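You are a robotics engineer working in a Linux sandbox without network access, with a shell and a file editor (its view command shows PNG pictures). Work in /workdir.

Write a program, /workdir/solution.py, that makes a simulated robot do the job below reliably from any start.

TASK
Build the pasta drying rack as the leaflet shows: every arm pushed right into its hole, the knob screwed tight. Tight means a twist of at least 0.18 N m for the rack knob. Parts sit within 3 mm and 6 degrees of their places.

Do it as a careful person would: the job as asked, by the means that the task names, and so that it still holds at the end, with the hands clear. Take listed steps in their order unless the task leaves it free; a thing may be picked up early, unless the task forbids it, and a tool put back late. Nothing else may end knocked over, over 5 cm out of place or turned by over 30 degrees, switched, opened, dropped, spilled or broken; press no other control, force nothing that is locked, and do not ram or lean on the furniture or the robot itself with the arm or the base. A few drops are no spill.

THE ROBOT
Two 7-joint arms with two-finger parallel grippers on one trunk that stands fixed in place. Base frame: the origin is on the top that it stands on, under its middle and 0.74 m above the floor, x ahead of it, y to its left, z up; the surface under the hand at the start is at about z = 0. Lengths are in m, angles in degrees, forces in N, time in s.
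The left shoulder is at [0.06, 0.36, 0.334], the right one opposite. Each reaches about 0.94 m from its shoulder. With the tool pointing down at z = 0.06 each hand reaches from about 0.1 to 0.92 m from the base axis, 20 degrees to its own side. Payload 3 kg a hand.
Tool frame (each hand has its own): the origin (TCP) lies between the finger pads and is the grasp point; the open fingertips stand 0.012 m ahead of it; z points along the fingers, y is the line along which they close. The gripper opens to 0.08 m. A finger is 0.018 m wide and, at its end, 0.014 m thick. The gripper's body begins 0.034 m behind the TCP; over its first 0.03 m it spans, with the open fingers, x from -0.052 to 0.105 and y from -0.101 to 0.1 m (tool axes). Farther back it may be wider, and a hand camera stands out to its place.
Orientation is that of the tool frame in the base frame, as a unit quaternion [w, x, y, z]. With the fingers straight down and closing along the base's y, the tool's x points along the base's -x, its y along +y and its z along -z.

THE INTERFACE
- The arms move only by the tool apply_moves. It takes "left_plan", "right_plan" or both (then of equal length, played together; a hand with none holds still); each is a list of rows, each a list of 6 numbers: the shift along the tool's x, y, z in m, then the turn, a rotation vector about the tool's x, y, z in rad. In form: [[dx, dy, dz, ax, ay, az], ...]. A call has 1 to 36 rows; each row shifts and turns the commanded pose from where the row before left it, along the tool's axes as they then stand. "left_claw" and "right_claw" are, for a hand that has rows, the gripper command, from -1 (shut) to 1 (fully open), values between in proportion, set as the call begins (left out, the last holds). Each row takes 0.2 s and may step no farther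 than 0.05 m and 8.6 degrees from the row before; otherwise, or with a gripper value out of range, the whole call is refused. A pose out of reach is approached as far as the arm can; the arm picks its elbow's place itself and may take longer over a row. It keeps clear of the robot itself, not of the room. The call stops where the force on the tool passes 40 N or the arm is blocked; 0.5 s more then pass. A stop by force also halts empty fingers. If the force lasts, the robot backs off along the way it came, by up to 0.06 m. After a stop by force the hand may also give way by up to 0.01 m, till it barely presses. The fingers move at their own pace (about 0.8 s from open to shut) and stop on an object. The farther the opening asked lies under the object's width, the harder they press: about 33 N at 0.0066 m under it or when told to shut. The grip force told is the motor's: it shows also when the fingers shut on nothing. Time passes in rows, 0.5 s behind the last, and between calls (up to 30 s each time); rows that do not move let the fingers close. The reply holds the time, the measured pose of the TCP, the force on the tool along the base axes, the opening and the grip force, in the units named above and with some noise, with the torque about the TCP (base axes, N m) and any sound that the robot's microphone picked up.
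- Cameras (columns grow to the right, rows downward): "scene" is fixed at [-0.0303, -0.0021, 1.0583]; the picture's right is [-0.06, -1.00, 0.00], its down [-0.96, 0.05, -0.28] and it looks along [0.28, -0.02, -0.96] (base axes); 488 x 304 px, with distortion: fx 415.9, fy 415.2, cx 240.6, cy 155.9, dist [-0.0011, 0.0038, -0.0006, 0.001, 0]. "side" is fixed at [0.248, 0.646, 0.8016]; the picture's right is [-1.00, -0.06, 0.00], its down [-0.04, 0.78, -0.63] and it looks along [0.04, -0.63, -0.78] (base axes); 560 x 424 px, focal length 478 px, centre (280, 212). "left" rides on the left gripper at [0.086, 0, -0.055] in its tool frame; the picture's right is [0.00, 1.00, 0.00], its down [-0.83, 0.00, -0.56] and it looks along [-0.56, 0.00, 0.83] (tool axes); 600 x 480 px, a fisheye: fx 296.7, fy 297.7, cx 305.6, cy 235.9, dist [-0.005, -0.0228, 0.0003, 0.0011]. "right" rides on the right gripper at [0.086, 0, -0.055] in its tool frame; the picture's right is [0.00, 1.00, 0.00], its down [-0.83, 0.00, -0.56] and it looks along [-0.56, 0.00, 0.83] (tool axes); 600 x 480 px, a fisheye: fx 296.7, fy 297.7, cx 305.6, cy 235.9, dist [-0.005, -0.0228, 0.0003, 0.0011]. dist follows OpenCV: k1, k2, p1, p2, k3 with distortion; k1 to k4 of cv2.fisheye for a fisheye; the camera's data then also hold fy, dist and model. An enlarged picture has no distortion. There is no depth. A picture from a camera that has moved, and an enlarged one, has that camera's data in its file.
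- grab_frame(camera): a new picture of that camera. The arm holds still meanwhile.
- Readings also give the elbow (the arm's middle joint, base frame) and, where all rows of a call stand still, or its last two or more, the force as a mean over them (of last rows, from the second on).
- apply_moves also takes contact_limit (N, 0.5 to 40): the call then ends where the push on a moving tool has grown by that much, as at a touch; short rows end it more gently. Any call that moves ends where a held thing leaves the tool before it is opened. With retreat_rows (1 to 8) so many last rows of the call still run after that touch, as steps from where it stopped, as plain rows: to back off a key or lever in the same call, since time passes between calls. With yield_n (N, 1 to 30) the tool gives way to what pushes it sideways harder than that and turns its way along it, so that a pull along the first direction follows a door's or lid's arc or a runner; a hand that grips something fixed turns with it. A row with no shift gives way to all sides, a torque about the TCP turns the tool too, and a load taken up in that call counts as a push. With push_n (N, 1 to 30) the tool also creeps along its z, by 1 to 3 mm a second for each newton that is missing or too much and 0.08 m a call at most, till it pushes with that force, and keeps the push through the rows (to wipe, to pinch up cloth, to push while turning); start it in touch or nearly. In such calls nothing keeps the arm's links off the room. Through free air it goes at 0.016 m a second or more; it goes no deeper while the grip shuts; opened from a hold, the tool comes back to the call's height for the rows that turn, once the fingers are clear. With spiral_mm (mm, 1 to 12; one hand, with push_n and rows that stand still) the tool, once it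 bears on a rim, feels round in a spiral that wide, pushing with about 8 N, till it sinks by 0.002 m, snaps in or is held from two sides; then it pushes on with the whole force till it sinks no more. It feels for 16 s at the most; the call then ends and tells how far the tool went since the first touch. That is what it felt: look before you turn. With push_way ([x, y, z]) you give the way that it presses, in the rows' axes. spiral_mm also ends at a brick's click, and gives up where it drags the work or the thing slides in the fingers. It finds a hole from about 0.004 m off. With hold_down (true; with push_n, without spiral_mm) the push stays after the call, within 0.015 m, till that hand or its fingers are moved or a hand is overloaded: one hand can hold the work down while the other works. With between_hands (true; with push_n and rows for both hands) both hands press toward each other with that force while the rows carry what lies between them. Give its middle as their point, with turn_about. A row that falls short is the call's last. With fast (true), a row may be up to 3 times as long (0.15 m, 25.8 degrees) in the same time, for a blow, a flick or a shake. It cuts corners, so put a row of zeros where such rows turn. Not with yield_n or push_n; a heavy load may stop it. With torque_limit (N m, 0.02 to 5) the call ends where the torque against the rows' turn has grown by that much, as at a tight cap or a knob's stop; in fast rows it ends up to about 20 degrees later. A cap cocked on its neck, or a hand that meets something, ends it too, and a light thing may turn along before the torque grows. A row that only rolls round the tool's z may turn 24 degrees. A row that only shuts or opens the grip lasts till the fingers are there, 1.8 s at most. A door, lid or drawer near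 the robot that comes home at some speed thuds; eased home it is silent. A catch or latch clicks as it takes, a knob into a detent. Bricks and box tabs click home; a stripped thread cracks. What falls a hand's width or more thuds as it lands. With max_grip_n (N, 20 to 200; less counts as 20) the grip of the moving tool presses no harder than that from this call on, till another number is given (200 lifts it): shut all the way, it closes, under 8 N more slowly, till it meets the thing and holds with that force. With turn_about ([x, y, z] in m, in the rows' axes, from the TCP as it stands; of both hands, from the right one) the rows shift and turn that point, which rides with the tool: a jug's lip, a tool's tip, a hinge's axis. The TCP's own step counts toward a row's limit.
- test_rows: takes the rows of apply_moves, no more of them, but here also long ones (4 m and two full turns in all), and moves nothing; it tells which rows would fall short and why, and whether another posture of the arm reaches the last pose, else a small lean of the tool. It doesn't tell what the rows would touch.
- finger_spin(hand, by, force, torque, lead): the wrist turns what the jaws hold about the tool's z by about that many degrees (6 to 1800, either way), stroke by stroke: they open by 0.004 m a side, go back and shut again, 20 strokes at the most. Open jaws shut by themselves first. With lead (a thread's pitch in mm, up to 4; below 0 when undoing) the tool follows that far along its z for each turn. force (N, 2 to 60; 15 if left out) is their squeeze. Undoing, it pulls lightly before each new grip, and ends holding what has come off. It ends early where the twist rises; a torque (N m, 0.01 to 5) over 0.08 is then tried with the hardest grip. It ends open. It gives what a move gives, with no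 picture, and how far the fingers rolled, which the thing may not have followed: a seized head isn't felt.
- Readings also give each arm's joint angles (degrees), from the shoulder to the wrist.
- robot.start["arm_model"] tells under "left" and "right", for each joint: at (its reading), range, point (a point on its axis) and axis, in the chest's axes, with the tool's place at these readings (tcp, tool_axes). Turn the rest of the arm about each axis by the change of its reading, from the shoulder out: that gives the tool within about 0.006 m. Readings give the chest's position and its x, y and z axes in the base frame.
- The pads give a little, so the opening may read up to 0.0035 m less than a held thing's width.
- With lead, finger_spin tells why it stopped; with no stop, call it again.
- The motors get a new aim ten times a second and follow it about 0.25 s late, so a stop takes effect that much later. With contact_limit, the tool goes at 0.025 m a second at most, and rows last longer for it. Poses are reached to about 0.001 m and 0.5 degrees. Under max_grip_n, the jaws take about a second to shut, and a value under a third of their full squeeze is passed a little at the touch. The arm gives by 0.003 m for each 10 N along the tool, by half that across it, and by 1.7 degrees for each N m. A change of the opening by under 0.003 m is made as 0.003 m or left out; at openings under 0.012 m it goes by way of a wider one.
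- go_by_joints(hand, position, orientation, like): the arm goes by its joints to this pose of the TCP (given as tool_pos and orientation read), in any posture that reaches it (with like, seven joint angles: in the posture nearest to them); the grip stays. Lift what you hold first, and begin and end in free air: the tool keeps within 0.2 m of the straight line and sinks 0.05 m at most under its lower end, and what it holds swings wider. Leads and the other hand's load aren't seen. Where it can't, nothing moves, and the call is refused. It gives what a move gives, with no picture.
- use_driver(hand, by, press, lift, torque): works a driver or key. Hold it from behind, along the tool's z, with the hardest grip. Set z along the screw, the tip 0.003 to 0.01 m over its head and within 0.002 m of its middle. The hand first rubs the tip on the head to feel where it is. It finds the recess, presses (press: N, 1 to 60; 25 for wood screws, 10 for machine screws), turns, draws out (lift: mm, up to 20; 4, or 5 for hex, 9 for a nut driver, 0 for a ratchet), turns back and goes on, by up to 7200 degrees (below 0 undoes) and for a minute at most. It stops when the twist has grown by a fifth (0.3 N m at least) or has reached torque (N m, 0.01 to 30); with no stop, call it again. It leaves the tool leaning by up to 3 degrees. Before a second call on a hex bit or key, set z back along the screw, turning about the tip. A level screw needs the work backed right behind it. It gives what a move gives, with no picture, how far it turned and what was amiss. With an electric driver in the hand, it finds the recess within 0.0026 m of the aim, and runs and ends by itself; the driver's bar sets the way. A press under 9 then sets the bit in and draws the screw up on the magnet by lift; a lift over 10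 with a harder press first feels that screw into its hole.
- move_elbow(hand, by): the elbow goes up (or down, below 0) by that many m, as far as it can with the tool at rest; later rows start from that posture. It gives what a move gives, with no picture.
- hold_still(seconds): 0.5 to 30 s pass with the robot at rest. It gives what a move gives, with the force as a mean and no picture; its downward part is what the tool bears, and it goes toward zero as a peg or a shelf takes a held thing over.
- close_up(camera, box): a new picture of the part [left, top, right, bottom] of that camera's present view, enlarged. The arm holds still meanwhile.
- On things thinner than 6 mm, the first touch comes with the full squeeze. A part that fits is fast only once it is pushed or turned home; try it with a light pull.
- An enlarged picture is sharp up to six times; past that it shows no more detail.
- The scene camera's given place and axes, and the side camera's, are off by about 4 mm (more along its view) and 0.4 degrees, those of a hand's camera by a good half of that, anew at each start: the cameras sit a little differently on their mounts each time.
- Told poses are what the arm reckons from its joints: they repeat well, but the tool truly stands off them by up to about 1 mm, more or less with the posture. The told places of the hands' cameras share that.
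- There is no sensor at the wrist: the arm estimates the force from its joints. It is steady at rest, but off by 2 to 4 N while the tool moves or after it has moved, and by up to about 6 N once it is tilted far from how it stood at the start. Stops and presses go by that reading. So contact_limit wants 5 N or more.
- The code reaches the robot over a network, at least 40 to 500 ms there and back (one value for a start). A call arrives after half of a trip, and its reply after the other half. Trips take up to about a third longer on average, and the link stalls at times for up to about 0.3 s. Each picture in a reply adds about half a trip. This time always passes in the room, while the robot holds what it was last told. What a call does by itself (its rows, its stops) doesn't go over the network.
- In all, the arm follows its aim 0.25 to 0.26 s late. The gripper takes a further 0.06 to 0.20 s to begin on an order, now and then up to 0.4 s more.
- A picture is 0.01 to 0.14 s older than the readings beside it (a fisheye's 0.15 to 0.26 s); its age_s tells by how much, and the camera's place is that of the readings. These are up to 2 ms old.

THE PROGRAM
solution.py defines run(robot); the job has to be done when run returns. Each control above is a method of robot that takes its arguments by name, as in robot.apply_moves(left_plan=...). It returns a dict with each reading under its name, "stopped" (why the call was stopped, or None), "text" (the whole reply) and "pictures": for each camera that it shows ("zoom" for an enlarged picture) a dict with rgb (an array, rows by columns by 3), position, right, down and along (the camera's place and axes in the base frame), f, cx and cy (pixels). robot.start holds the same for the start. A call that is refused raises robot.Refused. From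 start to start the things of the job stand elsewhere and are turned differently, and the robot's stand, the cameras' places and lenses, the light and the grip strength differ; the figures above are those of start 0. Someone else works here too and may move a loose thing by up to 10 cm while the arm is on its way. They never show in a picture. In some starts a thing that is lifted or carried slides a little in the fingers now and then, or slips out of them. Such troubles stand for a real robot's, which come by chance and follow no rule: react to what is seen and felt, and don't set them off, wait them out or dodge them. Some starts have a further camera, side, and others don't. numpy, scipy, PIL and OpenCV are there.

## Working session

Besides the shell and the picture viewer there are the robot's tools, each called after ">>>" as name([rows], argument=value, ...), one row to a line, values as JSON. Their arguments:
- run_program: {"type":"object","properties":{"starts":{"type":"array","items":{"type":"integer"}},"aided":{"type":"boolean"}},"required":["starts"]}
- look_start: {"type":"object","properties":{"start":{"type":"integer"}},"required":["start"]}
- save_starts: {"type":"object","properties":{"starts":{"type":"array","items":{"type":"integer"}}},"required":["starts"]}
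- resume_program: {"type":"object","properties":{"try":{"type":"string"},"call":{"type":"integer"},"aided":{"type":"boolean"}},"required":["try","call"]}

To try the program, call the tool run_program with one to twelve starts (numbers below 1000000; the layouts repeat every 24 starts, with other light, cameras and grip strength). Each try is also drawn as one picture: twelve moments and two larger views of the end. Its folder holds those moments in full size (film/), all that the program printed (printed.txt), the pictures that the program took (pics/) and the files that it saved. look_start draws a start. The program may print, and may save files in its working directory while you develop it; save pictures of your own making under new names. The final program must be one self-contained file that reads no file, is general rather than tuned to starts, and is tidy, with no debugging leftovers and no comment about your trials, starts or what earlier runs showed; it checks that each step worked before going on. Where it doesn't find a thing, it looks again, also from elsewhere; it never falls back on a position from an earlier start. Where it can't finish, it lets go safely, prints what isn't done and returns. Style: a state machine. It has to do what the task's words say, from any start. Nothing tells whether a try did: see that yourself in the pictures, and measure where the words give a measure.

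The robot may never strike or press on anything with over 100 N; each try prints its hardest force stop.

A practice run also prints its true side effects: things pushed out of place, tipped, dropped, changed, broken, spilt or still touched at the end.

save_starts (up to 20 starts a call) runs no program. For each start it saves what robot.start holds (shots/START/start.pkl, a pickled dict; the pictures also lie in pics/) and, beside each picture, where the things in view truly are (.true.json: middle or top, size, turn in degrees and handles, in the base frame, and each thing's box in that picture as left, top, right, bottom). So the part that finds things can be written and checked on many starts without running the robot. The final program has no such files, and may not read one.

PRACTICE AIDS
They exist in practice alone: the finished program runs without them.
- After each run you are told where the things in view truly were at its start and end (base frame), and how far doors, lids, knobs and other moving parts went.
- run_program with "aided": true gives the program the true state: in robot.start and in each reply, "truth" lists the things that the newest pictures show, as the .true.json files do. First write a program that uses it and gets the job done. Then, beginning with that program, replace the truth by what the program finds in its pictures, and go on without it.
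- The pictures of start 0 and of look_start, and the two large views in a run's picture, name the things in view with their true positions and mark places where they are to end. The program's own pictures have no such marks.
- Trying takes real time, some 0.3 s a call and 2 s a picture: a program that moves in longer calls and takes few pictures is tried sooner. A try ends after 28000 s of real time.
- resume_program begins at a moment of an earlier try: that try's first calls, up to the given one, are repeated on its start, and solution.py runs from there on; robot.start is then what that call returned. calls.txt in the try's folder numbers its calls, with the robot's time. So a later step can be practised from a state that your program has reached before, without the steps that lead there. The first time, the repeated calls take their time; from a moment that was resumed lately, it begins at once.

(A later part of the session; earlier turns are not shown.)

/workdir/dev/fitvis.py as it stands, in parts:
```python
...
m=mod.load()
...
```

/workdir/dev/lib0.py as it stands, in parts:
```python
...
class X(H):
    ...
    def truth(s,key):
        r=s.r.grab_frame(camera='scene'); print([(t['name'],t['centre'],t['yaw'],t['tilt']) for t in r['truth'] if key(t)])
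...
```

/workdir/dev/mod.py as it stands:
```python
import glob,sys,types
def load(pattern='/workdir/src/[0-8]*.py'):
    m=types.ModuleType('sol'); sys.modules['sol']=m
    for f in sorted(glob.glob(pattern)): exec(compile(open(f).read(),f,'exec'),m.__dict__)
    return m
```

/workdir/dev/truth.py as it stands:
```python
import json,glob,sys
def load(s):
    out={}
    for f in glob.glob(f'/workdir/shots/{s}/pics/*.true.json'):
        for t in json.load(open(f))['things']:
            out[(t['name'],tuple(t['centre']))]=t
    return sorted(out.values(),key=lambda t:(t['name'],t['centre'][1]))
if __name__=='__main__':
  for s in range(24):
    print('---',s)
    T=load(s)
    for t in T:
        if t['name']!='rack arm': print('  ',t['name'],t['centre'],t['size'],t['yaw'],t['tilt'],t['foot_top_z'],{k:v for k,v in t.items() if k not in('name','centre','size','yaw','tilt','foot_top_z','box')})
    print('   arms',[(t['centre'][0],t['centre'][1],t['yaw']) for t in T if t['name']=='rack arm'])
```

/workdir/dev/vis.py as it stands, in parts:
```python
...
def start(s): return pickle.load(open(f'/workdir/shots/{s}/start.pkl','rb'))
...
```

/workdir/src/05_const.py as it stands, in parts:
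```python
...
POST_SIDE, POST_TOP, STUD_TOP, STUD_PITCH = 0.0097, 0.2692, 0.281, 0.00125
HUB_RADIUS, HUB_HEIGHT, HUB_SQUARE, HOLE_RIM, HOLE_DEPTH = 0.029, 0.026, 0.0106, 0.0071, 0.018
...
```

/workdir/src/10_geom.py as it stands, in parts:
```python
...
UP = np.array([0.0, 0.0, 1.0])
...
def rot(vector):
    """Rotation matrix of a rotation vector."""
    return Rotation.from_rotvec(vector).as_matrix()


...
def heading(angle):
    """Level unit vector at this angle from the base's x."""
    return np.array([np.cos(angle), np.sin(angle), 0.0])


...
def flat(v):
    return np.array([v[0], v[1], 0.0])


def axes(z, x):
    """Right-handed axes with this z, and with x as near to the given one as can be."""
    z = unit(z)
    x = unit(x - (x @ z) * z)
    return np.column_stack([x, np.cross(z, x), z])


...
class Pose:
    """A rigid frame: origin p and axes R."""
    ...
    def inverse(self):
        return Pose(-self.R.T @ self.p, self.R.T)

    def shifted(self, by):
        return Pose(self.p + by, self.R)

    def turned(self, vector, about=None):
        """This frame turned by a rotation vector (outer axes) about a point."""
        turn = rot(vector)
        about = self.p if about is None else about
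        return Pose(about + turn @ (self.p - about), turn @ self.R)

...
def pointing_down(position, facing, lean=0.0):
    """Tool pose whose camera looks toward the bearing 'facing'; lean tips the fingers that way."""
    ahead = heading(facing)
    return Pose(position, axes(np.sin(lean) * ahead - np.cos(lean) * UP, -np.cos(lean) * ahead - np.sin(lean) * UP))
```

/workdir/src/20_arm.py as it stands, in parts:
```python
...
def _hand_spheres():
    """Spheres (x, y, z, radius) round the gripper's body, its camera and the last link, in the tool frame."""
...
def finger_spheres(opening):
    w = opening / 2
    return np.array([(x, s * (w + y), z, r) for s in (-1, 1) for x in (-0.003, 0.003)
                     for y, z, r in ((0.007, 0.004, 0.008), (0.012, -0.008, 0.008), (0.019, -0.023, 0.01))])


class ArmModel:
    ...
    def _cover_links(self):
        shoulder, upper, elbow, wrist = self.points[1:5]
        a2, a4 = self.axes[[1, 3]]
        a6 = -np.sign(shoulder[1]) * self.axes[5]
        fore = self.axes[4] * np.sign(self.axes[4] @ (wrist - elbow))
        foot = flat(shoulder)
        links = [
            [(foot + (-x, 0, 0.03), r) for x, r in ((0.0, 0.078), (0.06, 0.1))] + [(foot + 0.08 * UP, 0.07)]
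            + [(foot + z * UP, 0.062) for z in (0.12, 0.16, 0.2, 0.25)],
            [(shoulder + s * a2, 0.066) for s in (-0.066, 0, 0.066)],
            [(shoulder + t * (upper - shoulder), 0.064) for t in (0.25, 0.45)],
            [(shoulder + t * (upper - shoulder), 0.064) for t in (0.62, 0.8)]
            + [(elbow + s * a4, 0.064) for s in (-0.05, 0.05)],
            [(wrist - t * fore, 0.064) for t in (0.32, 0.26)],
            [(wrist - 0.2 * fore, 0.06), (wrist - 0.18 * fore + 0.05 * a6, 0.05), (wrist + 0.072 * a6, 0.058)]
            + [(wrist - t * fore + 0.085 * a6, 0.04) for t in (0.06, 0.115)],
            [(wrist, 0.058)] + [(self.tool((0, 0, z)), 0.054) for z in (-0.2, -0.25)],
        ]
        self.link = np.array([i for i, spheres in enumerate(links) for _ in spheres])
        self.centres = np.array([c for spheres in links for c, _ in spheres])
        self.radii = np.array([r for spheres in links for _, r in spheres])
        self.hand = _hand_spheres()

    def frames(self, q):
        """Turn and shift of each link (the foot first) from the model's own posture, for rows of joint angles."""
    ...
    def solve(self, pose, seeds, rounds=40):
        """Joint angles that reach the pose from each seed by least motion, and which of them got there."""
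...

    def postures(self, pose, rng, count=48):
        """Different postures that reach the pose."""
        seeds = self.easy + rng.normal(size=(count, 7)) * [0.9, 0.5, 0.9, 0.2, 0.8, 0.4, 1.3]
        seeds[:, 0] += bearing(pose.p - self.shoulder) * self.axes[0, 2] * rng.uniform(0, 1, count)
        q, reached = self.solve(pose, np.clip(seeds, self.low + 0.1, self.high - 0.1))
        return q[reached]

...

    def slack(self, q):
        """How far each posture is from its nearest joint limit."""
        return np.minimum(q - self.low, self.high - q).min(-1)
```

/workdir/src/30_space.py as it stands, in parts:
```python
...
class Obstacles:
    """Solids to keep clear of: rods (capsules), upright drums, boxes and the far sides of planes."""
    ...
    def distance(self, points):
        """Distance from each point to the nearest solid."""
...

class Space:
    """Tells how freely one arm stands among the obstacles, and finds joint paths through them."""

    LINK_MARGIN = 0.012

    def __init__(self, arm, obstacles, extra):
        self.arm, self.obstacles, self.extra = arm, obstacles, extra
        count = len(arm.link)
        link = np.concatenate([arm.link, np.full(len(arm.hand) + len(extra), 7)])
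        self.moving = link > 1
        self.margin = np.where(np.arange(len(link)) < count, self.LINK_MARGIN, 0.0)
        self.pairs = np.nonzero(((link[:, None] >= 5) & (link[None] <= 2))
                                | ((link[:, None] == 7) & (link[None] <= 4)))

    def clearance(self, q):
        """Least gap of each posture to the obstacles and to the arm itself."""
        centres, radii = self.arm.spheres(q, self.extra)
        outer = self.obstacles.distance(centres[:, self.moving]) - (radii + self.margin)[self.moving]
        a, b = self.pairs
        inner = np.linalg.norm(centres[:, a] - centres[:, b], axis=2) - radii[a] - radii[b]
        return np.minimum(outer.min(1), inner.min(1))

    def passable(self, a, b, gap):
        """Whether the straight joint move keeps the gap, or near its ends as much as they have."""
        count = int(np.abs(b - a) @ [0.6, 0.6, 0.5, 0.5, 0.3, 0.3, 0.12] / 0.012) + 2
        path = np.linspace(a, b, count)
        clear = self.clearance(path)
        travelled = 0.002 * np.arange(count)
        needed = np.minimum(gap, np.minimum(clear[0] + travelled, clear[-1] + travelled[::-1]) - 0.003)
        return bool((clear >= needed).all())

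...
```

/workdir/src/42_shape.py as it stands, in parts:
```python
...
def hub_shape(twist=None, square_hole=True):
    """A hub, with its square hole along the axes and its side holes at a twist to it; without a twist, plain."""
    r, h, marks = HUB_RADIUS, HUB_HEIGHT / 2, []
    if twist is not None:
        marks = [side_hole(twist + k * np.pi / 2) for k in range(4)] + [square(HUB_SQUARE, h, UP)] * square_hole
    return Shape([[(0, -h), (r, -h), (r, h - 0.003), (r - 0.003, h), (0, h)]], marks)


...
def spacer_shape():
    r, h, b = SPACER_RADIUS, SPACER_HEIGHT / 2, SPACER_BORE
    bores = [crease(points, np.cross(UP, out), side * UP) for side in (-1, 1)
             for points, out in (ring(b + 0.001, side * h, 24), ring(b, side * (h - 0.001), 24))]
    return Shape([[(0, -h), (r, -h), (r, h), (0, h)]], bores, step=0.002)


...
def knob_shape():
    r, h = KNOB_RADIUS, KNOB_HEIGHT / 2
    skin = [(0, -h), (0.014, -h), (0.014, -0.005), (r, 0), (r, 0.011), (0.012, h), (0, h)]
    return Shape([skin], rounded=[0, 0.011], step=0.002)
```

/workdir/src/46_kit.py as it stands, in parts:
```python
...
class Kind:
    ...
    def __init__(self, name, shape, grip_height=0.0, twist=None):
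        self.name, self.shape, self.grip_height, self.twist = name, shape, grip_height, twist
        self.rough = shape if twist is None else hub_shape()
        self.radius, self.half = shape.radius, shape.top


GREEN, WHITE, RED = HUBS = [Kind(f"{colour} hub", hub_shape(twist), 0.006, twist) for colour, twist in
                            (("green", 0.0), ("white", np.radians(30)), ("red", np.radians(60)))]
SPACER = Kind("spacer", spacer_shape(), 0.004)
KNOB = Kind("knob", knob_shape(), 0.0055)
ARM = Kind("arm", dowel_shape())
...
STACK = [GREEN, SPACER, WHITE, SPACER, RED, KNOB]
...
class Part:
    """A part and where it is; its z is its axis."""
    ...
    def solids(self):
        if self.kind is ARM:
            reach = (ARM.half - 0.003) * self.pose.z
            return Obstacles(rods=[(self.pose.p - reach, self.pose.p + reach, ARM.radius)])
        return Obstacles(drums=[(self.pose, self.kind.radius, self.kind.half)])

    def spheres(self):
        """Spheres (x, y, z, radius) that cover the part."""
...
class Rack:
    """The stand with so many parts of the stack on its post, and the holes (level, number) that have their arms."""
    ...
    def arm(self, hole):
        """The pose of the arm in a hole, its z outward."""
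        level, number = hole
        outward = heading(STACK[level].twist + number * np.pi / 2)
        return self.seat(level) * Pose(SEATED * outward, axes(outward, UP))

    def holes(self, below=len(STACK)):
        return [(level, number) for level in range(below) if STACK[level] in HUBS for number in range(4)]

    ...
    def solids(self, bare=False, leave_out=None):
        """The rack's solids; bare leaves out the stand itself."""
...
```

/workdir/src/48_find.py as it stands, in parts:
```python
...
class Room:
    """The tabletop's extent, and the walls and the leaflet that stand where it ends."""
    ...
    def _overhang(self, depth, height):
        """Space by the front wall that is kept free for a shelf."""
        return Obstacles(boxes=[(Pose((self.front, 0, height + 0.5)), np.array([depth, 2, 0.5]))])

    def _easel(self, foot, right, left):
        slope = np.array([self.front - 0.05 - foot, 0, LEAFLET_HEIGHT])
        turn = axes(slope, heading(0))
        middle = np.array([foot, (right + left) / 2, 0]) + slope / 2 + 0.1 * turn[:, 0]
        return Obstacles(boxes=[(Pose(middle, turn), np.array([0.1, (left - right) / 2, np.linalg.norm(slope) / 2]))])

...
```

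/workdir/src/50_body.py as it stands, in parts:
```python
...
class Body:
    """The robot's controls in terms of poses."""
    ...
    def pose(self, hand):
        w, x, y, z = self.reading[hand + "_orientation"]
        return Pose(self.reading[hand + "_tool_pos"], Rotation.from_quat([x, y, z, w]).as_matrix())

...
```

View /workdir/dev/v.png

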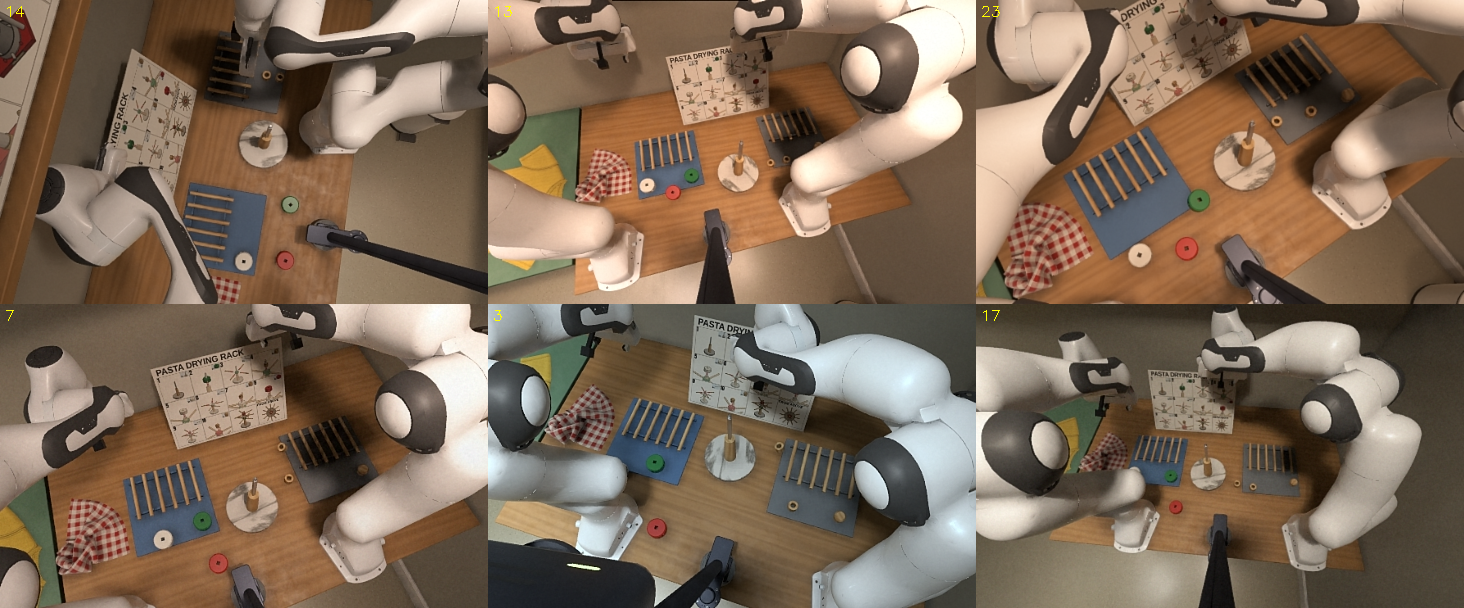

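```bash
cd /workdir && python3 - <<'E'
import re
s=open('src/30_space.py').read()
old=s[s.index('class Space:'):s.index('    def passable')]
new='''class Space:
    """Tells how freely one arm stands among the obstacles, and finds joint paths through them."""

    LINK_MARGIN, SELF_MARGIN = 0.012, 0.03

    def __init__(self, arm, obstacles, extra=np.zeros((0, 4))):
        self.arm, self.obstacles, self.extra = arm, obstacles, extra
        count = len(arm.link)
        link = np.concatenate([arm.link, np.full(len(arm.hand) + len(extra), 7)])
        self.moving = link > 1
        self.margin = np.where(np.arange(len(link)) < count, self.LINK_MARGIN, 0.0)
        self.pairs = np.nonzero(((link[:, None] >= 5) & (link[None] <= 2))
                                | ((link[:, None] == 7) & (link[None] <= 4)))

    def clearance(self, q):
        """Least gap of each posture to the obstacles and to the arm itself."""
        centres, radii = self.arm.spheres(q, self.extra)
        outer = self.obstacles.distance(centres[:, self.moving]) - (radii + self.margin)[self.moving]
        a, b = self.pairs
        inner = np.linalg.norm(centres[:, a] - centres[:, b], axis=2) - radii[a] - radii[b]
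        return np.minimum(outer.min(1), inner.min(1) - self.SELF_MARGIN)

'''
s=s.replace(old,new)
open('src/30_space.py','w').write(s)

s=open('src/20_arm.py').read()
old=s[s.index('    def postures('):s.index('    def slack(')]
new='''    def seeds(self, points, rng):
        """For each point, a random posture that is turned roughly toward it."""
        q = self.easy + rng.normal(size=(len(points), 7)) * [0.5, 0.4, 0.6, 0.2, 0.6, 0.3, 0]
        away = points - self.shoulder
        q[:, 0] += np.arctan2(away[:, 1], away[:, 0]) * self.axes[0, 2] * rng.uniform(0.3, 1, len(q))
        q[:, 6] = rng.uniform(self.low[6], self.high[6], len(q))
        return np.clip(q, self.low + 0.1, self.high - 0.1)

    def follow(self, R, points, seeds):
        """Joint paths (way, step, joint) along rows of points at fixed orientations, and which of them hold."""
        q, reached = self.solve(Pose(points[:, 0], R), seeds)
        path = [q]
        for k in range(1, points.shape[1]):
            q, there = self.solve(Pose(points[:, k], R), q, 6)
            reached &= there & (np.abs(q - path[-1]).max(1) < 0.4)
            path.append(q)
        return np.stack(path, 1), reached

    def strain(self, q):
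        """How awkward each posture is: twisted links, a straight wrist, or joints near their limits."""
        slack = np.minimum(q - self.low, self.high - q).min(-1)
        twist = 0.06 * q[..., 2] ** 2 + 0.04 * q[..., 4] ** 2
        return twist + 1.5 * np.maximum(0.3 - slack, 0) + 0.3 * np.maximum(0.4 - q[..., 5], 0)
'''
s=s.replace(old,new)
s=s[:s.index('    def slack(')].rstrip()+'\n'
open('src/20_arm.py','w').write(s)
E
cat > src/52_plan.py <<'E'
# ---------------------------------------------------------------- planning approaches


class Way:
    """An approach at a fixed orientation: the tool passes the leads (offsets from the goal) and ends at the goal.

    Fine holds the spheres of the fingers and their load, which may pass closer to things than the hand's body.
    """

    def __init__(self, goal, leads, fine, cost=0.0, grip=None):
        self.goal, self.leads, self.fine, self.cost, self.grip = goal, leads, fine, cost, grip

    def poses(self):
        return [self.goal.shifted(lead) for lead in self.leads]

    def points(self):
        """Places of the tool from the goal outward."""
        corners = [np.zeros(3)] + self.leads[::-1]
        steps = [np.linspace(a, b, 4)[1:] for a, b in zip(corners, corners[1:])]
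        return self.goal.p + np.vstack([corners[0]] + steps)


class Reach:
    """A way that a hand can go, with its posture at the way's beginning; the score tells how easily."""

    def __init__(self, hand, way, posture, score):
        self.hand, self.way, self.posture, self.score = hand, way, posture, score


def best(reaches):
    return max(filter(None, reaches), key=lambda reach: reach.score, default=None)


def ease(gap):
    """The worth of a gap to the obstacles: none when it is too tight, and 1 when it is ample."""
    return np.where(gap < 0.004, -np.inf, np.minimum(gap / 0.03, 1))


def plan(hand, arm, obstacles, ways, rng, posture=None):
    """The best of the ways for this arm, if it can go any; near the given posture if there is one."""
    R, points = np.array([way.goal.R for way in ways]), np.array([way.points() for way in ways])
    cost = np.array([way.cost for way in ways])

    def gap(spheres):
        centres = points[:, :, None] + np.einsum("nij,nkj->nki", R, spheres[..., :3])[:, None]
        return ((obstacles + arm.foot).distance(centres) - spheres[:, None, :, 3]).min((1, 2))

    worth = ease(np.minimum(gap(np.array([arm.hand] * len(ways))), 5 * gap(np.array([way.fine for way in ways])) + 0.01))
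    order = [k for k in np.argsort(cost - worth, kind="stable") if np.isfinite(worth[k])]
    found, space = None, Space(arm, obstacles)
    for first in range(0, len(order), 16):
        if found and found.score > (worth - cost)[order[first]] - 0.15:
            break
        batch = np.repeat(order[first:first + 16], 12 if len(order) > 4 else 40)
        paths, reached = arm.follow(R[batch], points[batch], arm.seeds(points[batch, 0], rng))
        batch, paths = batch[reached], paths[reached]
        if len(batch):
            links = space.clearance(paths[:, ::3].reshape(-1, 7)).reshape(len(batch), -1).min(1)
            score = np.minimum(worth[batch], ease(links)) - cost[batch] - arm.strain(paths).max(1)
            if posture is not None:
                score -= 0.03 * np.linalg.norm(paths[:, -1] - posture, axis=1)
            k = np.argmax(score)
            if np.isfinite(score[k]):
                found = best([found, Reach(hand, ways[batch[k]], paths[k, -1], score[k])])
    return found


def load_spheres(kind, grip):
    """Spheres round the fingers, a little open, and round the part that they hold."""
    return np.vstack([finger_spheres(kind.opening), Part(kind, grip).spheres()])


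def end_grip(kind, spin, lean):
    """Where a round part sits in the tool when it is taken from its top, the tool leaning from its axis."""
    return pointing_down(kind.grip_height * UP, spin, lean).inverse()


def side_grip(shift, lean):
    """Where an arm sits in the tool, its z toward the camera, when it is taken that far along it from its middle."""
    return Pose(-shift * np.array([1, 0, 0]) + 0.004 * UP, axes(heading(0), -UP)).turned((0, lean, 0), 0.004 * UP)


def grasp(part, grip, cost=0.0):
    """The way to take a part with this grip."""
    goal = part.pose * grip.inverse()
    return Way(goal, [-0.075 * goal.z], finger_spheres(part.kind.opening), cost, grip)


def round_grasps(part, leans):
    return [grasp(part, end_grip(part.kind, spin, lean), 0.7 * abs(lean))
            for lean in leans for spin in np.arange(24) * np.pi / 12]


def arm_grasps(part, grips):
    """Ways to take a lying arm, from either end, with each (grip, cost)."""
    return [grasp(Part(ARM, Pose(part.pose.p, axes(end * part.pose.z, UP))), grip, cost)
            for end in (-1, 1) for grip, cost in grips]


ARM_GRIPS = [(side_grip(shift, np.radians(lean)), 8 * abs(shift) + 0.012 * abs(lean))
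             for shift in (0, -0.018, 0.018) for lean in (0, -20, 20)]


def sight(goal, target, seen_at):
    """The lead from which the target is seen at this place in the tool frame."""
    return target - goal(seen_at)


def insertions(rack, hole, grips):
    """Ways to bring an arm in front of its hole; they begin above and aside, where the hub is in view."""
    seat, ways = rack.arm(hole), []
    for grip, cost in grips:
        goal = seat * grip.inverse()
        before = (HOLE_DEPTH + 0.006) * seat.z
        for side in (-1, 1):
            leads = [before + 0.13 * UP + side * 0.06 * seat.y, before + 0.04 * UP, before]
            ways.append(Way(goal, leads, load_spheres(ARM, grip), cost, grip))
    return ways


def threadings(rack, grip):
    """Ways to lower the next part of the stack onto the post, as far as the hand can go with it."""
    kind, seat, ways = STACK[rack.height], rack.seat(rack.height), []
    for spin in np.arange(0, 2 * np.pi, np.pi / (2 if kind in HUBS else 12)):
        goal = seat.turned(spin * UP) * grip.inverse()
        goal = goal.shifted(max(0, STUD_TOP - 0.025 - goal.p[2]) * UP)
        above = (STUD_TOP + 0.005 + kind.half - (goal * grip).p[2]) * UP
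        view = sight(goal, rack.pose(POST_TOP * UP), 0.09 * UP)
        ways.append(Way(goal, [view, above], finger_spheres(kind.opening), 0.0, grip))
    return ways
E
python3 - <<'E'
s=open('/workdir/src/20_arm.py').read()
s=s.replace("        self.hand = _hand_spheres()\n","        self.hand = _hand_spheres()\n        self.foot = Obstacles(rods=[(c, c, r) for c, r in links[0]])\n")
open('/workdir/src/20_arm.py','w').write(s)
s=open('/workdir/src/46_kit.py').read()
s=s.replace("self.radius, self.half = shape.radius, shape.top\n","self.radius, self.half = shape.radius, shape.top\n        self.opening = min(2 * self.radius + 0.016, 0.08)\n")
s=s.replace("hub_shape(twist), 0.006, twist","hub_shape(twist), 0.009, twist").replace("spacer_shape(), 0.004","spacer_shape(), 0.011").replace("knob_shape(), 0.0055","knob_shape(), 0.008")
open('/workdir/src/46_kit.py','w').write(s)
E
cat > dev/layout.py <<'E'
from fitvis import *
import truth,pickle,types
KIND={'green rack hub':m.GREEN,'white rack hub':m.WHITE,'red rack hub':m.RED,'rack spacer':m.SPACER,'rack arm':m.ARM}
def load(s):
    st=pickle.load(open(f'/workdir/shots/{s}/start.pkl','rb')); b=m.Body(types.SimpleNamespace(start=st))
    T=truth.load(s); parts=[]
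    for t in T:
        if 'stand' in t['name']: rack=m.Rack(m.Pose(m.flat(t['centre']),m.rot(np.radians(t['yaw'])*m.UP)))
        elif t['name']=='rack arm': parts.append(m.Part(m.ARM,m.Pose(t['centre'],m.axes(m.heading(np.radians(t['yaw'])),m.UP))))
        else: parts.append(m.Part(KIND[t['name']],m.Pose(t['centre'],m.rot(np.radians(t['yaw'])*m.UP))))
    A=[p for p in parts if p.kind is m.ARM]
    Ls=[p for p in A if p.pose.p[1]>rack.pose.p[1]]; Rs=[p for p in A if p.pose.p[1]<rack.pose.p[1]]
    if not Rs: Rs=[m.Part(m.ARM,Ls[0].pose.shifted([0,-0.44-Ls[0].pose.p[1]-0.04*k,0])) for k in range(6)]; parts+=Rs
    first=max(Rs,key=lambda p:p.pose.p[1]).pose.p
    if len(Ls)<6: parts.append(m.Part(m.ARM,min(Ls,key=lambda p:p.pose.p[1]).pose.shifted([0,-0.04,0])))
    if len(Rs)<6: parts.append(m.Part(m.ARM,min(Rs,key=lambda p:p.pose.p[1]).pose.shifted([0,-0.04,0])))
    parts.append(m.Part(m.KNOB,m.Pose((first[0]-0.14,first[1]-0.185,0.025))))
    room=m.Room.__new__(m.Room); room.front=0.69; room.right=min(p.pose.p[1] for p in parts)-0.15; room.right=min(room.right,-0.575)
    room.solids=m.Obstacles(planes=[(m.UP,0.0),(-m.heading(0),-room.front),(m.heading(np.pi/2),room.right)])+room._overhang(0.25,0.72)+room._overhang(0.12,0.58)+m.POLE+room._easel(0.47 if first[0]<0.35 else 0.51,rack.pose.p[1]-0.3,rack.pose.p[1]+0.15)
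    return b,room,rack,parts
E
cat > /tmp/t9.py <<'E'
from layout import *
import sys
rng=np.random.default_rng(0)
def other(b,h):
    o=b.arms['left' if h=='right' else 'right']; return o.foot+m.Obstacles(rods=[(o.shoulder,o.shoulder,0.11)])
f=lambda r:'  - ' if r is None else f'{r.score:4.1f}'
for s in map(int,sys.argv[1:]):
    b,room,rack,parts=load(s); t=time.time(); out={h:[] for h in m.HANDS}
    for hole in rack.holes():
        r=rack.before(hole[0]); r.height+=1; r.filled|={x for x in rack.holes(hole[0]+1) if x!=hole}
        for h in m.HANDS:
            out[h].append(m.plan(h,b.arms[h],room.solids+other(b,h)+r.solids(leave_out=hole[0]),m.insertions(r,hole,m.ARM_GRIPS),rng))
    print(s,'holes',' | '.join(' '.join(map(f,out[h])) for h in m.HANDS),f'{time.time()-t:.0f}s')
E
./py /tmp/t9.py 0 1 2 3 4 5 6 7 8 9 10 11 > /tmp/a.txt & ./py /tmp/t9.py 12 13 14 15 16 17 18 19 20 21 22 23 > /tmp/b.txt; wait; cat /tmp/a.txt /tmp/b.txt
```

```text
0 holes  0.4  0.6  0.7  0.5  0.4  0.7  0.7  0.5  0.2  0.7  0.7  0.7 |  0.1 -0.5  0.7  0.6  0.0  0.4  0.7  0.4  0.2  0.7  0.7  0.7 3s
1 holes  0.5  0.7  0.4  0.6  0.7  0.7  0.4  0.7  0.7  0.7  0.6  0.5 |  0.5  0.7  0.5  0.7  0.7  0.7  0.6  0.6  0.7  0.7  0.7  0.6 3s
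2 holes  0.7  0.7  0.7  0.7  0.3  0.7  0.7  0.7  0.4  0.4  0.7  0.7 | -0.5  0.4  0.7  0.6 -0.2  0.6  0.7  0.6  0.4  0.4  0.5  0.5 3s
3 holes  0.5  0.5  0.2  0.7  0.4  0.7  0.7  0.7  0.5  0.7  0.5  0.7 |  0.6  0.7  0.7  0.7  0.3  0.7  0.7  0.7  0.7  0.7  0.5  0.7 3s
4 holes  0.7  0.7  0.7  0.7 -0.1  0.7  0.7  0.7  0.4  0.7  0.7  0.7 | -0.6  0.1  0.7  0.6   -   0.5  0.7  0.5  0.2  0.7  0.7  0.5 3s
5 holes  0.3  0.7  0.7  0.7  0.4  0.7  0.7  0.7  0.7  0.7  0.7  0.7 |  0.3  0.7  0.7  0.7  0.5  0.7  0.4  0.6  0.7  0.7  0.7  0.5 3s
6 holes  0.7  0.7  0.7  0.7  0.3  0.7  0.7  0.7  0.7  0.4  0.7  0.7 | -0.4  0.6  0.7  0.6  0.1  0.7  0.7  0.6  0.5  0.4  0.6  0.5 3s
7 holes  0.6  0.4  0.7  0.7  0.2  0.7  0.7  0.7 -0.2  0.7  0.7  0.7 | -0.6   -   0.6  0.6   -   0.3  0.7  0.6 -0.1  0.6  0.7  0.6 3s
8 holes -0.3  0.7  0.7  0.7  0.7  0.7  0.7  0.7  0.7  0.7  0.7  0.1 |   -   0.5  0.7  0.2 -0.4  0.7  0.6 -0.3  0.5  0.7  0.6 -0.1 3s
9 holes  0.5  0.7  0.7  0.7  0.7  0.7  0.7  0.7  0.7  0.7  0.7  0.5 |  0.5  0.7  0.3  0.6  0.7  0.7  0.6  0.5  0.7  0.7  0.7  0.6 3s
10 holes  0.5  0.7  0.4  0.6  0.7  0.7  0.4  0.7  0.7  0.7  0.6  0.3 |  0.3  0.7  0.5  0.6  0.6  0.7  0.2  0.5  0.7  0.7  0.7  0.5 3s
11 holes  0.7 -0.5  0.7  0.7  0.7  0.7  0.7  0.7  0.4  0.7  0.7  0.7 |  0.4   -   0.5  0.7  0.1 -0.4  0.7  0.6 -0.1  0.5  0.7  0.7 2s
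12 holes  0.5  0.7  0.7  0.7  0.7  0.7  0.6  0.7  0.7  0.7  0.7  0.4 |  0.3  0.7  0.4  0.5  0.6  0.7  0.4  0.3  0.7  0.7  0.7  0.4 3s
13 holes  0.6  0.7  0.7   -   0.7  0.7  0.7   -   0.7  0.7  0.7 -0.3 |   -   0.5  0.4   -   0.3  0.6  0.3   -   0.6  0.7 -0.0   -  2s
14 holes   -   0.7  0.7   -   0.7  0.7  0.2   -   0.7  0.7   -    -  |   -   0.4  0.1   -   0.2  0.5   -    -   0.4  0.4   -    -  2s
15 holes  0.7 -0.2  0.7  0.7  0.7  0.7  0.7  0.7   -   0.7  0.7  0.7 | -0.1   -   0.5  0.7 -0.4 -0.6  0.7  0.6 -0.1  0.5  0.7  0.6 3s
16 holes  0.7  0.7  0.7  0.7  0.6  0.7  0.7  0.7  0.3  0.7  0.7  0.7 |  0.0 -0.2  0.7  0.4 -0.2  0.5  0.7  0.6  0.2  0.7  0.7  0.6 3s
17 holes  0.4  0.5  0.7 -0.4  0.7  0.7  0.6 -0.1  0.5  0.7  0.5  0.4 |  0.7  0.7  0.7  0.6  0.7  0.7  0.7  0.5  0.7  0.7  0.7  0.7 3s
18 holes  0.3 -0.2  0.5  0.7  0.3  0.3  0.7  0.7  0.5  0.4  0.7  0.7 |  0.6 -0.1  0.3  0.7  0.2  0.1  0.5  0.7  0.6  0.5  0.7  0.7 3s
19 holes  0.7  0.5  0.7  0.5  0.7  0.7  0.7  0.5  0.6  0.7  0.7  0.7 |  0.6  0.4  0.7  0.4  0.4  0.7  0.7  0.4  0.5  0.7  0.7  0.7 3s
20 holes  0.6  0.7  0.7  0.7  0.7  0.7  0.7  0.6  0.7  0.7  0.7  0.5 |  0.3  0.7  0.3 -0.2  0.6  0.7  0.7 -0.2  0.7  0.7  0.6  0.3 3s
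21 holes  0.7  0.7  0.7  0.7  0.7  0.7  0.7  0.3  0.7  0.7  0.7  0.3 |  0.2  0.7  0.4 -0.5  0.5  0.7  0.6 -0.2  0.7  0.7  0.6  0.3 3s
22 holes  0.6  0.1  0.7  0.7  0.4  0.7  0.7  0.5  0.6  0.7  0.7  0.6 |  0.6 -0.5  0.6  0.7 -0.1 -0.0  0.7  0.7  0.4  0.5  0.7  0.4 3s
23 holes  0.4   -   0.7  0.7   -   0.7  0.7  0.7   -   0.7  0.7  0.7 |   -    -   0.5  0.5   -    -   0.5  0.4   -   0.4  0.7  0.4 2s
```

```bash
cd /workdir && cat > /tmp/t10.py <<'E'
from layout import *
import sys
rng=np.random.default_rng(0)
def other(b,h):
    o=b.arms['left' if h=='right' else 'right']; return o.foot+m.Obstacles(rods=[(o.shoulder,o.shoulder,0.11)])
f=lambda r:'  - ' if r is None else f'{r.score:4.1f}'
for s in map(int,sys.argv[1:]):
    b,room,rack,parts=load(s); t=time.time(); out=[]
    parts.sort(key=lambda p:np.linalg.norm(p.pose.p[:2]-rack.pose.p[:2])); left=list(parts)
    for level,kind in enumerate(m.STACK):
        p=next(p for p in left if p.kind is kind); left.remove(p); r=rack.before(level)
        obs=sum((q.solids() for q in left),room.solids+r.solids())
        R=[m.plan(h,b.arms[h],obs+other(b,h),m.round_grasps(p,[0] if kind is m.KNOB else np.radians([0,-20,20,-40])),rng) for h in m.HANDS]
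        out.append(kind.name[:2]+''.join(map(f,R)))
        if kind in m.HUBS:
            r.height+=1; o=[]
            for k in range(4):
                p=next(p for p in left if p.kind is m.ARM); left.remove(p)
                obs=sum((q.solids() for q in left),room.solids+r.solids())
                h='left' if p.pose.p[1]>rack.pose.p[1] else 'right'
                o.append(f(m.plan(h,b.arms[h],obs+other(b,h),m.arm_grasps(p,m.ARM_GRIPS),rng))); r.filled.add((level,k))
            out.append('['+''.join(o)+']')
    print(s,' '.join(out),f'{time.time()-t:.0f}s')
E
./py /tmp/t10.py 0 1 2 3 4 5 6 7 8 9 10 11 > /tmp/a.txt & ./py /tmp/t10.py 12 13 14 15 16 17 18 19 20 21 22 23 > /tmp/b.txt; wait; cat /tmp/a.txt /tmp/b.txt
```

```text
0 gr  - -0.4 [ 0.7 0.5 0.6 0.5] sp 0.7 0.6 wh-0.7 0.1 [ 0.6 0.4 0.5 0.4] sp  -   -  re 0.1 0.5 [ 0.5 0.5 0.6 0.6] kn  -   -  2s
1 gr 0.4 1.0 [ 0.8 0.7 0.7 0.7] sp  -   -  wh-0.5 0.6 [ 0.6 0.6 0.6 0.6] sp-0.4-0.4 re-0.2 0.3 [ 0.6 0.6 0.8 0.8] kn  -   -  2s
2 gr 0.8 0.9 [ 0.6 0.6 0.9 0.9] sp 0.2-0.6 wh 0.1 1.0 [-0.0 0.9 0.6 0.8] sp  -  0.3 re-0.4 0.3 [ 0.7 0.8 0.8 0.8] kn  -   -  2s
3 gr-0.2 0.8 [ 0.7 0.9 0.4 0.4] sp 0.2 0.2 wh  -  0.1 [ 0.6 0.7 0.6 0.7] sp 0.8 0.2 re  -  0.2 [ 0.6 0.7 0.8 0.8] kn 0.6  -  2s
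4 gr 0.9 0.9 [ 0.9 0.6 0.9 0.6] sp  -   -  wh-0.4 0.5 [ 0.9 0.6 0.8 0.6] sp  -   -  re-0.2 0.7 [ 0.8 0.7 0.8 0.8] kn  - -0.5 2s
5 gr-0.6 0.2 [ 0.6 0.9 0.6 0.1] sp 0.2-0.7 wh-0.2 0.5 [ 0.6 0.7 0.5 0.7] sp 0.2-0.1 re 0.2 1.0 [ 0.6 0.6 0.8 0.8] kn  -   -  2s
6 gr 0.8 0.9 [ 0.9 0.6 0.9 0.1] sp 0.4 0.1 wh-0.4 0.6 [ 0.9 0.6 0.8 0.7] sp  - -0.8 re 0.3 1.0 [ 0.8 0.8 0.8 0.9] kn  - -0.3 2s
7 gr 0.8 0.9 [ 0.9 0.9 0.6 0.9] sp-0.0-0.1 wh 0.4 1.0 [ 0.6 0.9 0.6 0.8] sp-0.0 0.5 re  -   -  [ 0.6 0.8 0.6 0.8] kn  -   -  2s
8 gr 0.4 0.5 [ 0.9 0.4 0.9 0.4] sp 0.3-0.4 wh-0.4 0.6 [ 0.6 0.3 0.6 0.5] sp  - -0.4 re 0.4 1.0 [ 0.6 0.6 0.7 0.8] kn  -   -  2s
9 gr-0.1 1.0 [ 0.9 0.2 0.8 0.6] sp  -   -  wh-0.1 0.6 [ 0.6 0.6 0.7 0.6] sp 0.2-0.3 re-0.2 0.6 [ 0.6 0.6 0.8 0.8] kn  -   -  2s
10 gr 0.5 1.0 [ 0.9 0.8 0.7 0.8] sp  -   -  wh-0.7 0.5 [ 0.6 0.7 0.6 0.7] sp 0.3-0.1 re 0.1 0.4 [ 0.6 0.8 0.6 0.8] kn  -   -  2s
11 gr-0.0 0.7 [ 0.6 0.9 0.6 0.9] sp 0.4 0.0 wh-0.2 1.0 [ 0.6 0.8 0.6 0.7] sp 0.4 0.5 re 0.3 0.8 [ 0.7 0.7 0.8 0.8] kn  -   -  2s
12 gr-0.1 0.7 [ 0.9 0.6 0.8 0.7] sp  -   -  wh-0.2 0.6 [ 0.7 0.7 0.7 0.6] sp 0.2-0.5 re  -  0.3 [ 0.6 0.7 0.8 0.8] kn  -   -  2s
13 gr 0.8 0.9 [ 0.9 0.6 0.9 0.6] sp  -   -  wh 0.3 1.0 [ 0.9 0.6 0.8 0.6] sp  - -0.2 re 0.5 0.8 [ 0.8 0.7 0.8 0.8] kn  - -0.3 2s
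14 gr 0.7 0.4 [ 0.7 0.6 0.9 0.7] sp  -  0.2 wh 0.6 1.0 [ 0.9 0.7 0.9 0.9] sp  -  0.3 re 0.1 0.7 [ 0.9 0.9 0.9 0.9] kn  -  0.6 2s
15 gr 0.4 0.5 [ 0.9 0.6 0.9 0.6] sp 0.1-0.0 wh-0.2 0.7 [ 0.9 0.5 0.8 0.6] sp  -  0.2 re 0.2 0.3 [ 0.8 0.7 0.8 0.8] kn  - -0.4 2s
16 gr 0.7 0.9 [ 0.9 0.9 0.6 0.9] sp 0.3 0.6 wh 0.3 1.0 [ 0.6 0.8 0.6 0.8] sp  - -0.3 re-0.3 0.6 [ 0.6 0.8 0.7 0.8] kn  -   -  2s
17 gr 0.1 0.9 [ 0.7 0.9 0.6 0.7] sp-0.2-0.1 wh-0.0  -  [ 0.6 0.7 0.6 0.7] sp 0.7 0.1 re  -   -  [ 0.6 0.6 0.8 0.8] kn 0.5  -  2s
18 gr 0.4 0.9 [ 0.8 0.8 0.7 0.7] sp 1.0 0.9 wh  -  0.5 [ 0.6 0.6 0.6 0.6] sp 0.3-0.1 re 0.2 0.7 [ 0.6 0.6 0.8 0.8] kn  -   -  2s
19 gr 0.4 1.0 [ 0.9 0.8 0.6 0.7] sp 0.5 0.5 wh-0.2 0.5 [ 0.7 0.7 0.6 0.6] sp 0.1 0.0 re 0.2 0.7 [ 0.6 0.8 0.7 0.8] kn  -   -  2s
20 gr 0.0 0.3 [ 0.9 0.9 0.6 0.7] sp  -   -  wh-0.1 0.3 [ 0.6 0.8 0.6 0.8] sp  -  0.2 re-0.3 0.7 [ 0.6 0.8 0.7 0.8] kn  - -0.3 2s
21 gr 0.2 0.4 [ 0.9 0.4 0.9 0.6] sp  -   -  wh 0.3 1.0 [ 0.8 0.6 0.8 0.6] sp  - -1.0 re-0.2 0.9 [ 0.8 0.7 0.8 0.8] kn  -   -  2s
22 gr 0.6 1.0 [ 0.7 0.9 0.7 0.8] sp 0.4 0.4 wh-0.2 0.5 [ 0.6 0.7 0.6 0.7] sp-0.0-0.1 re  -  0.4 [ 0.7 0.6 0.8 0.8] kn  -   -  2s
23 gr 0.9 0.9 [ 0.6 0.9 0.6 0.9] sp 0.5-0.1 wh-0.1 0.7 [ 0.6 0.9 0.6 0.8] sp  -  0.0 re-0.1 0.7 [ 0.7 0.8 0.8 0.8] kn  - -0.3 2s
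```

```bash
cd /workdir && cat > /tmp/t11.py <<'E'
from layout import *
rng=np.random.default_rng(0)
b,room,rack,parts=load(0); a=b.arms['right']
sp=m.Space(a,room.solids)
for P in [(0.19,-0.41),(0.239,-0.412),(0.25,-0.36),(0.245,-0.52)]:
  for lean in (0,-20,-35,20):
    out=[]
    for up in (0,0.075):
        G=[m.pointing_down((*P,0.033),f,np.radians(lean)) for f in np.arange(24)*np.pi/12]; G=[g.shifted(-up*g.z) for g in G]
        n=40; R=np.repeat([g.R for g in G],n,0); p=np.repeat([g.p for g in G],n,0)
        seeds=rng.uniform(a.low+.1,a.high-.1,(len(R),7)); seeds[:,3]=2.6
        q,ok=a.solve(m.Pose(p,R),seeds,80); q=q[ok]
        if not len(q): out.append('none'); continue
        c=sp.clearance(q); sc=np.minimum(c,0.03)/0.03-a.strain(q); k=np.argmax(sc)
        out.append(f'{ok.mean():.2f} {sc[k]:.2f} c={c[k]*1e3:.0f} f={np.nonzero(ok)[0][k]//n*15} {np.degrees(q[k]).round().astype(int)}')
    print(P,lean,*out)
E
./py /tmp/t11.py; grep -c . runs/014_start5/calls.txt; cat runs/014_start5/printed.txt | head -30
```

```text
(0.19, -0.41) 0 0.31 -1.55 c=-24 f=165 [  0  12  -5 170 155   2  35] 0.15 -2.21 c=-38 f=150 [ 19 -10 -30 172 162 -17  35]
(0.19, -0.41) -20 0.22 -1.16 c=-16 f=30 [   8   25    0  160  152  -16 -174] 0.08 -0.82 c=5 f=30 [ -16   11   23  159  157  -31 -180]
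(0.19, -0.41) -35 0.32 -0.71 c=-6 f=315 [ 83  79 -69 169  86 102 -41] 0.25 0.63 c=31 f=345 [-18  -8   0 171  -2  52  -1]
(0.19, -0.41) 20 0.27 -0.54 c=3 f=180 [-24  26  19 157 150 -20  25] 0.10 -0.74 c=8 f=210 [-16  11  23 159 157 -31   0]
(0.239, -0.412) 0 0.56 0.25 c=25 f=165 [ -7  14   6 164 144  -2  50] 0.36 -1.69 c=-26 f=195 [ -97   -9   70  165 -153  -20  -67]
(0.239, -0.412) -20 0.39 0.27 c=32 f=30 [ -12   27   19  154  138  -25 -161] 0.25 0.30 c=25 f=330 [ 97  94 -86 169  81 107 -44]
(0.239, -0.412) -35 0.42 0.73 c=33 f=345 [ 81  59 -69 162  67  74 -48] 0.30 0.84 c=41 f=345 [-28  -1  13 163   0  54  -1]
(0.239, -0.412) 20 0.38 0.23 c=40 f=195 [-11  28  10 149 155 -25   9] 0.20 -0.26 c=10 f=135 [ -86  -58   85  171   69   77 -207]
(0.25, -0.36) 0 0.55 0.42 c=30 f=180 [  -9   14   -7  164 -144   -3  -51] 0.38 -1.59 c=-23 f=210 [ -84   -9   73  164 -153  -20  -66]
(0.25, -0.36) -20 0.42 0.28 c=36 f=45 [  11   27   11  151  146  -24 -171] 0.26 -0.13 c=14 f=330 [109  61 -94 171  70  80 -27]
(0.25, -0.36) -35 0.41 0.72 c=33 f=0 [ 87  40 -66 163  55  58 -39] 0.31 0.86 c=65 f=0 [ -3  -1   3 162   0  54   0]
(0.25, -0.36) 20 0.45 0.18 c=40 f=210 [  41   33  -37  149 -154  -25  -51] 0.24 -0.15 c=14 f=150 [ -71  -61   86  171   70   79 -207]
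(0.245, -0.52) 0 0.66 -0.96 c=-14 f=270 [  2  14 -21 168  94   5 -22] 0.24 -2.90 c=-56 f=345 [-114   25   88  160  125  -31 -141]
(0.245, -0.52) -20 0.66 -0.68 c=-6 f=45 [  76   57  -61  168   90   40 -121] 0.47 -0.36 c=9 f=45 [ -80  -85  102  172   82   75 -114]
(0.245, -0.52) -35 0.52 -0.21 c=3 f=45 [-24  10  -5 166 -69  35  -6] 0.40 0.55 c=27 f=45 [  6  -6 -24 169 -49  46 -19]
(0.245, -0.52) 20 0.59 0.23 c=21 f=255 [ 42  32 -39 162 125   1 -14] 0.42 0.39 c=30 f=255 [ 25   9 -26 163 132 -21 -30]
4
right (0.42, -0.36, 0.42) 0 0 None [ 0.4199 -0.3594  0.4191] [  5. -36.  -4. 140.  -2.  76.   3.]
left (0.42, 0.2, 0.4) 0 0 None [0.4201 0.1999 0.4005] [ 12. -30.  10. 138.   6.  72.  19.]
left [ 0.337      -0.05619615  0.35856406] -60 0 None [ 0.3362 -0.0561  0.3578] [ 30. -10.  25. 125.   5.  64.  -8.]
Traceback (most recent call last):
  File "solution.py", line 792, in run
    shot('left', 'stand', np.vstack([ball(S + 0.02 * UP, 0.1), ball(S + 0.28 * UP, 0.015)]))
    ~~~~^^^^^^^^^^^^^^^^^^^^^^^^^^^^^^^^^^^^^^^^^^^^^^^^^^^^^^^^^^^^^^^^^^^^^^^^^^^^^^^^^^^^
  File "solution.py", line 779, in shot
    p = b.look(h, pts); log.append((name, h, b.reading['pictures']['zoom'], b.pose(h).p, b.pose(h).R, b.joints(h)))
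  File "solution.py", line 754, in look
    return Picture(self.reading["pictures"]["zoom"], self.correction[name], self.solids(name))
                                                                            ~~~~~~~~~~~^^^^^^
  File "solution.py", line 760, in solids
    tool, arm = self.pose(hand), self.arms[hand]
                ~~~~~~~~~^^^^^^
  File "solution.py", line 693, in pose
    w, x, y, z = self.reading[hand + "_orientation"]
                 ~~~~~~~~~~~~^^^^^^^^^^^^^^^^^^^^^^^
KeyError: 'left_orientation'
```

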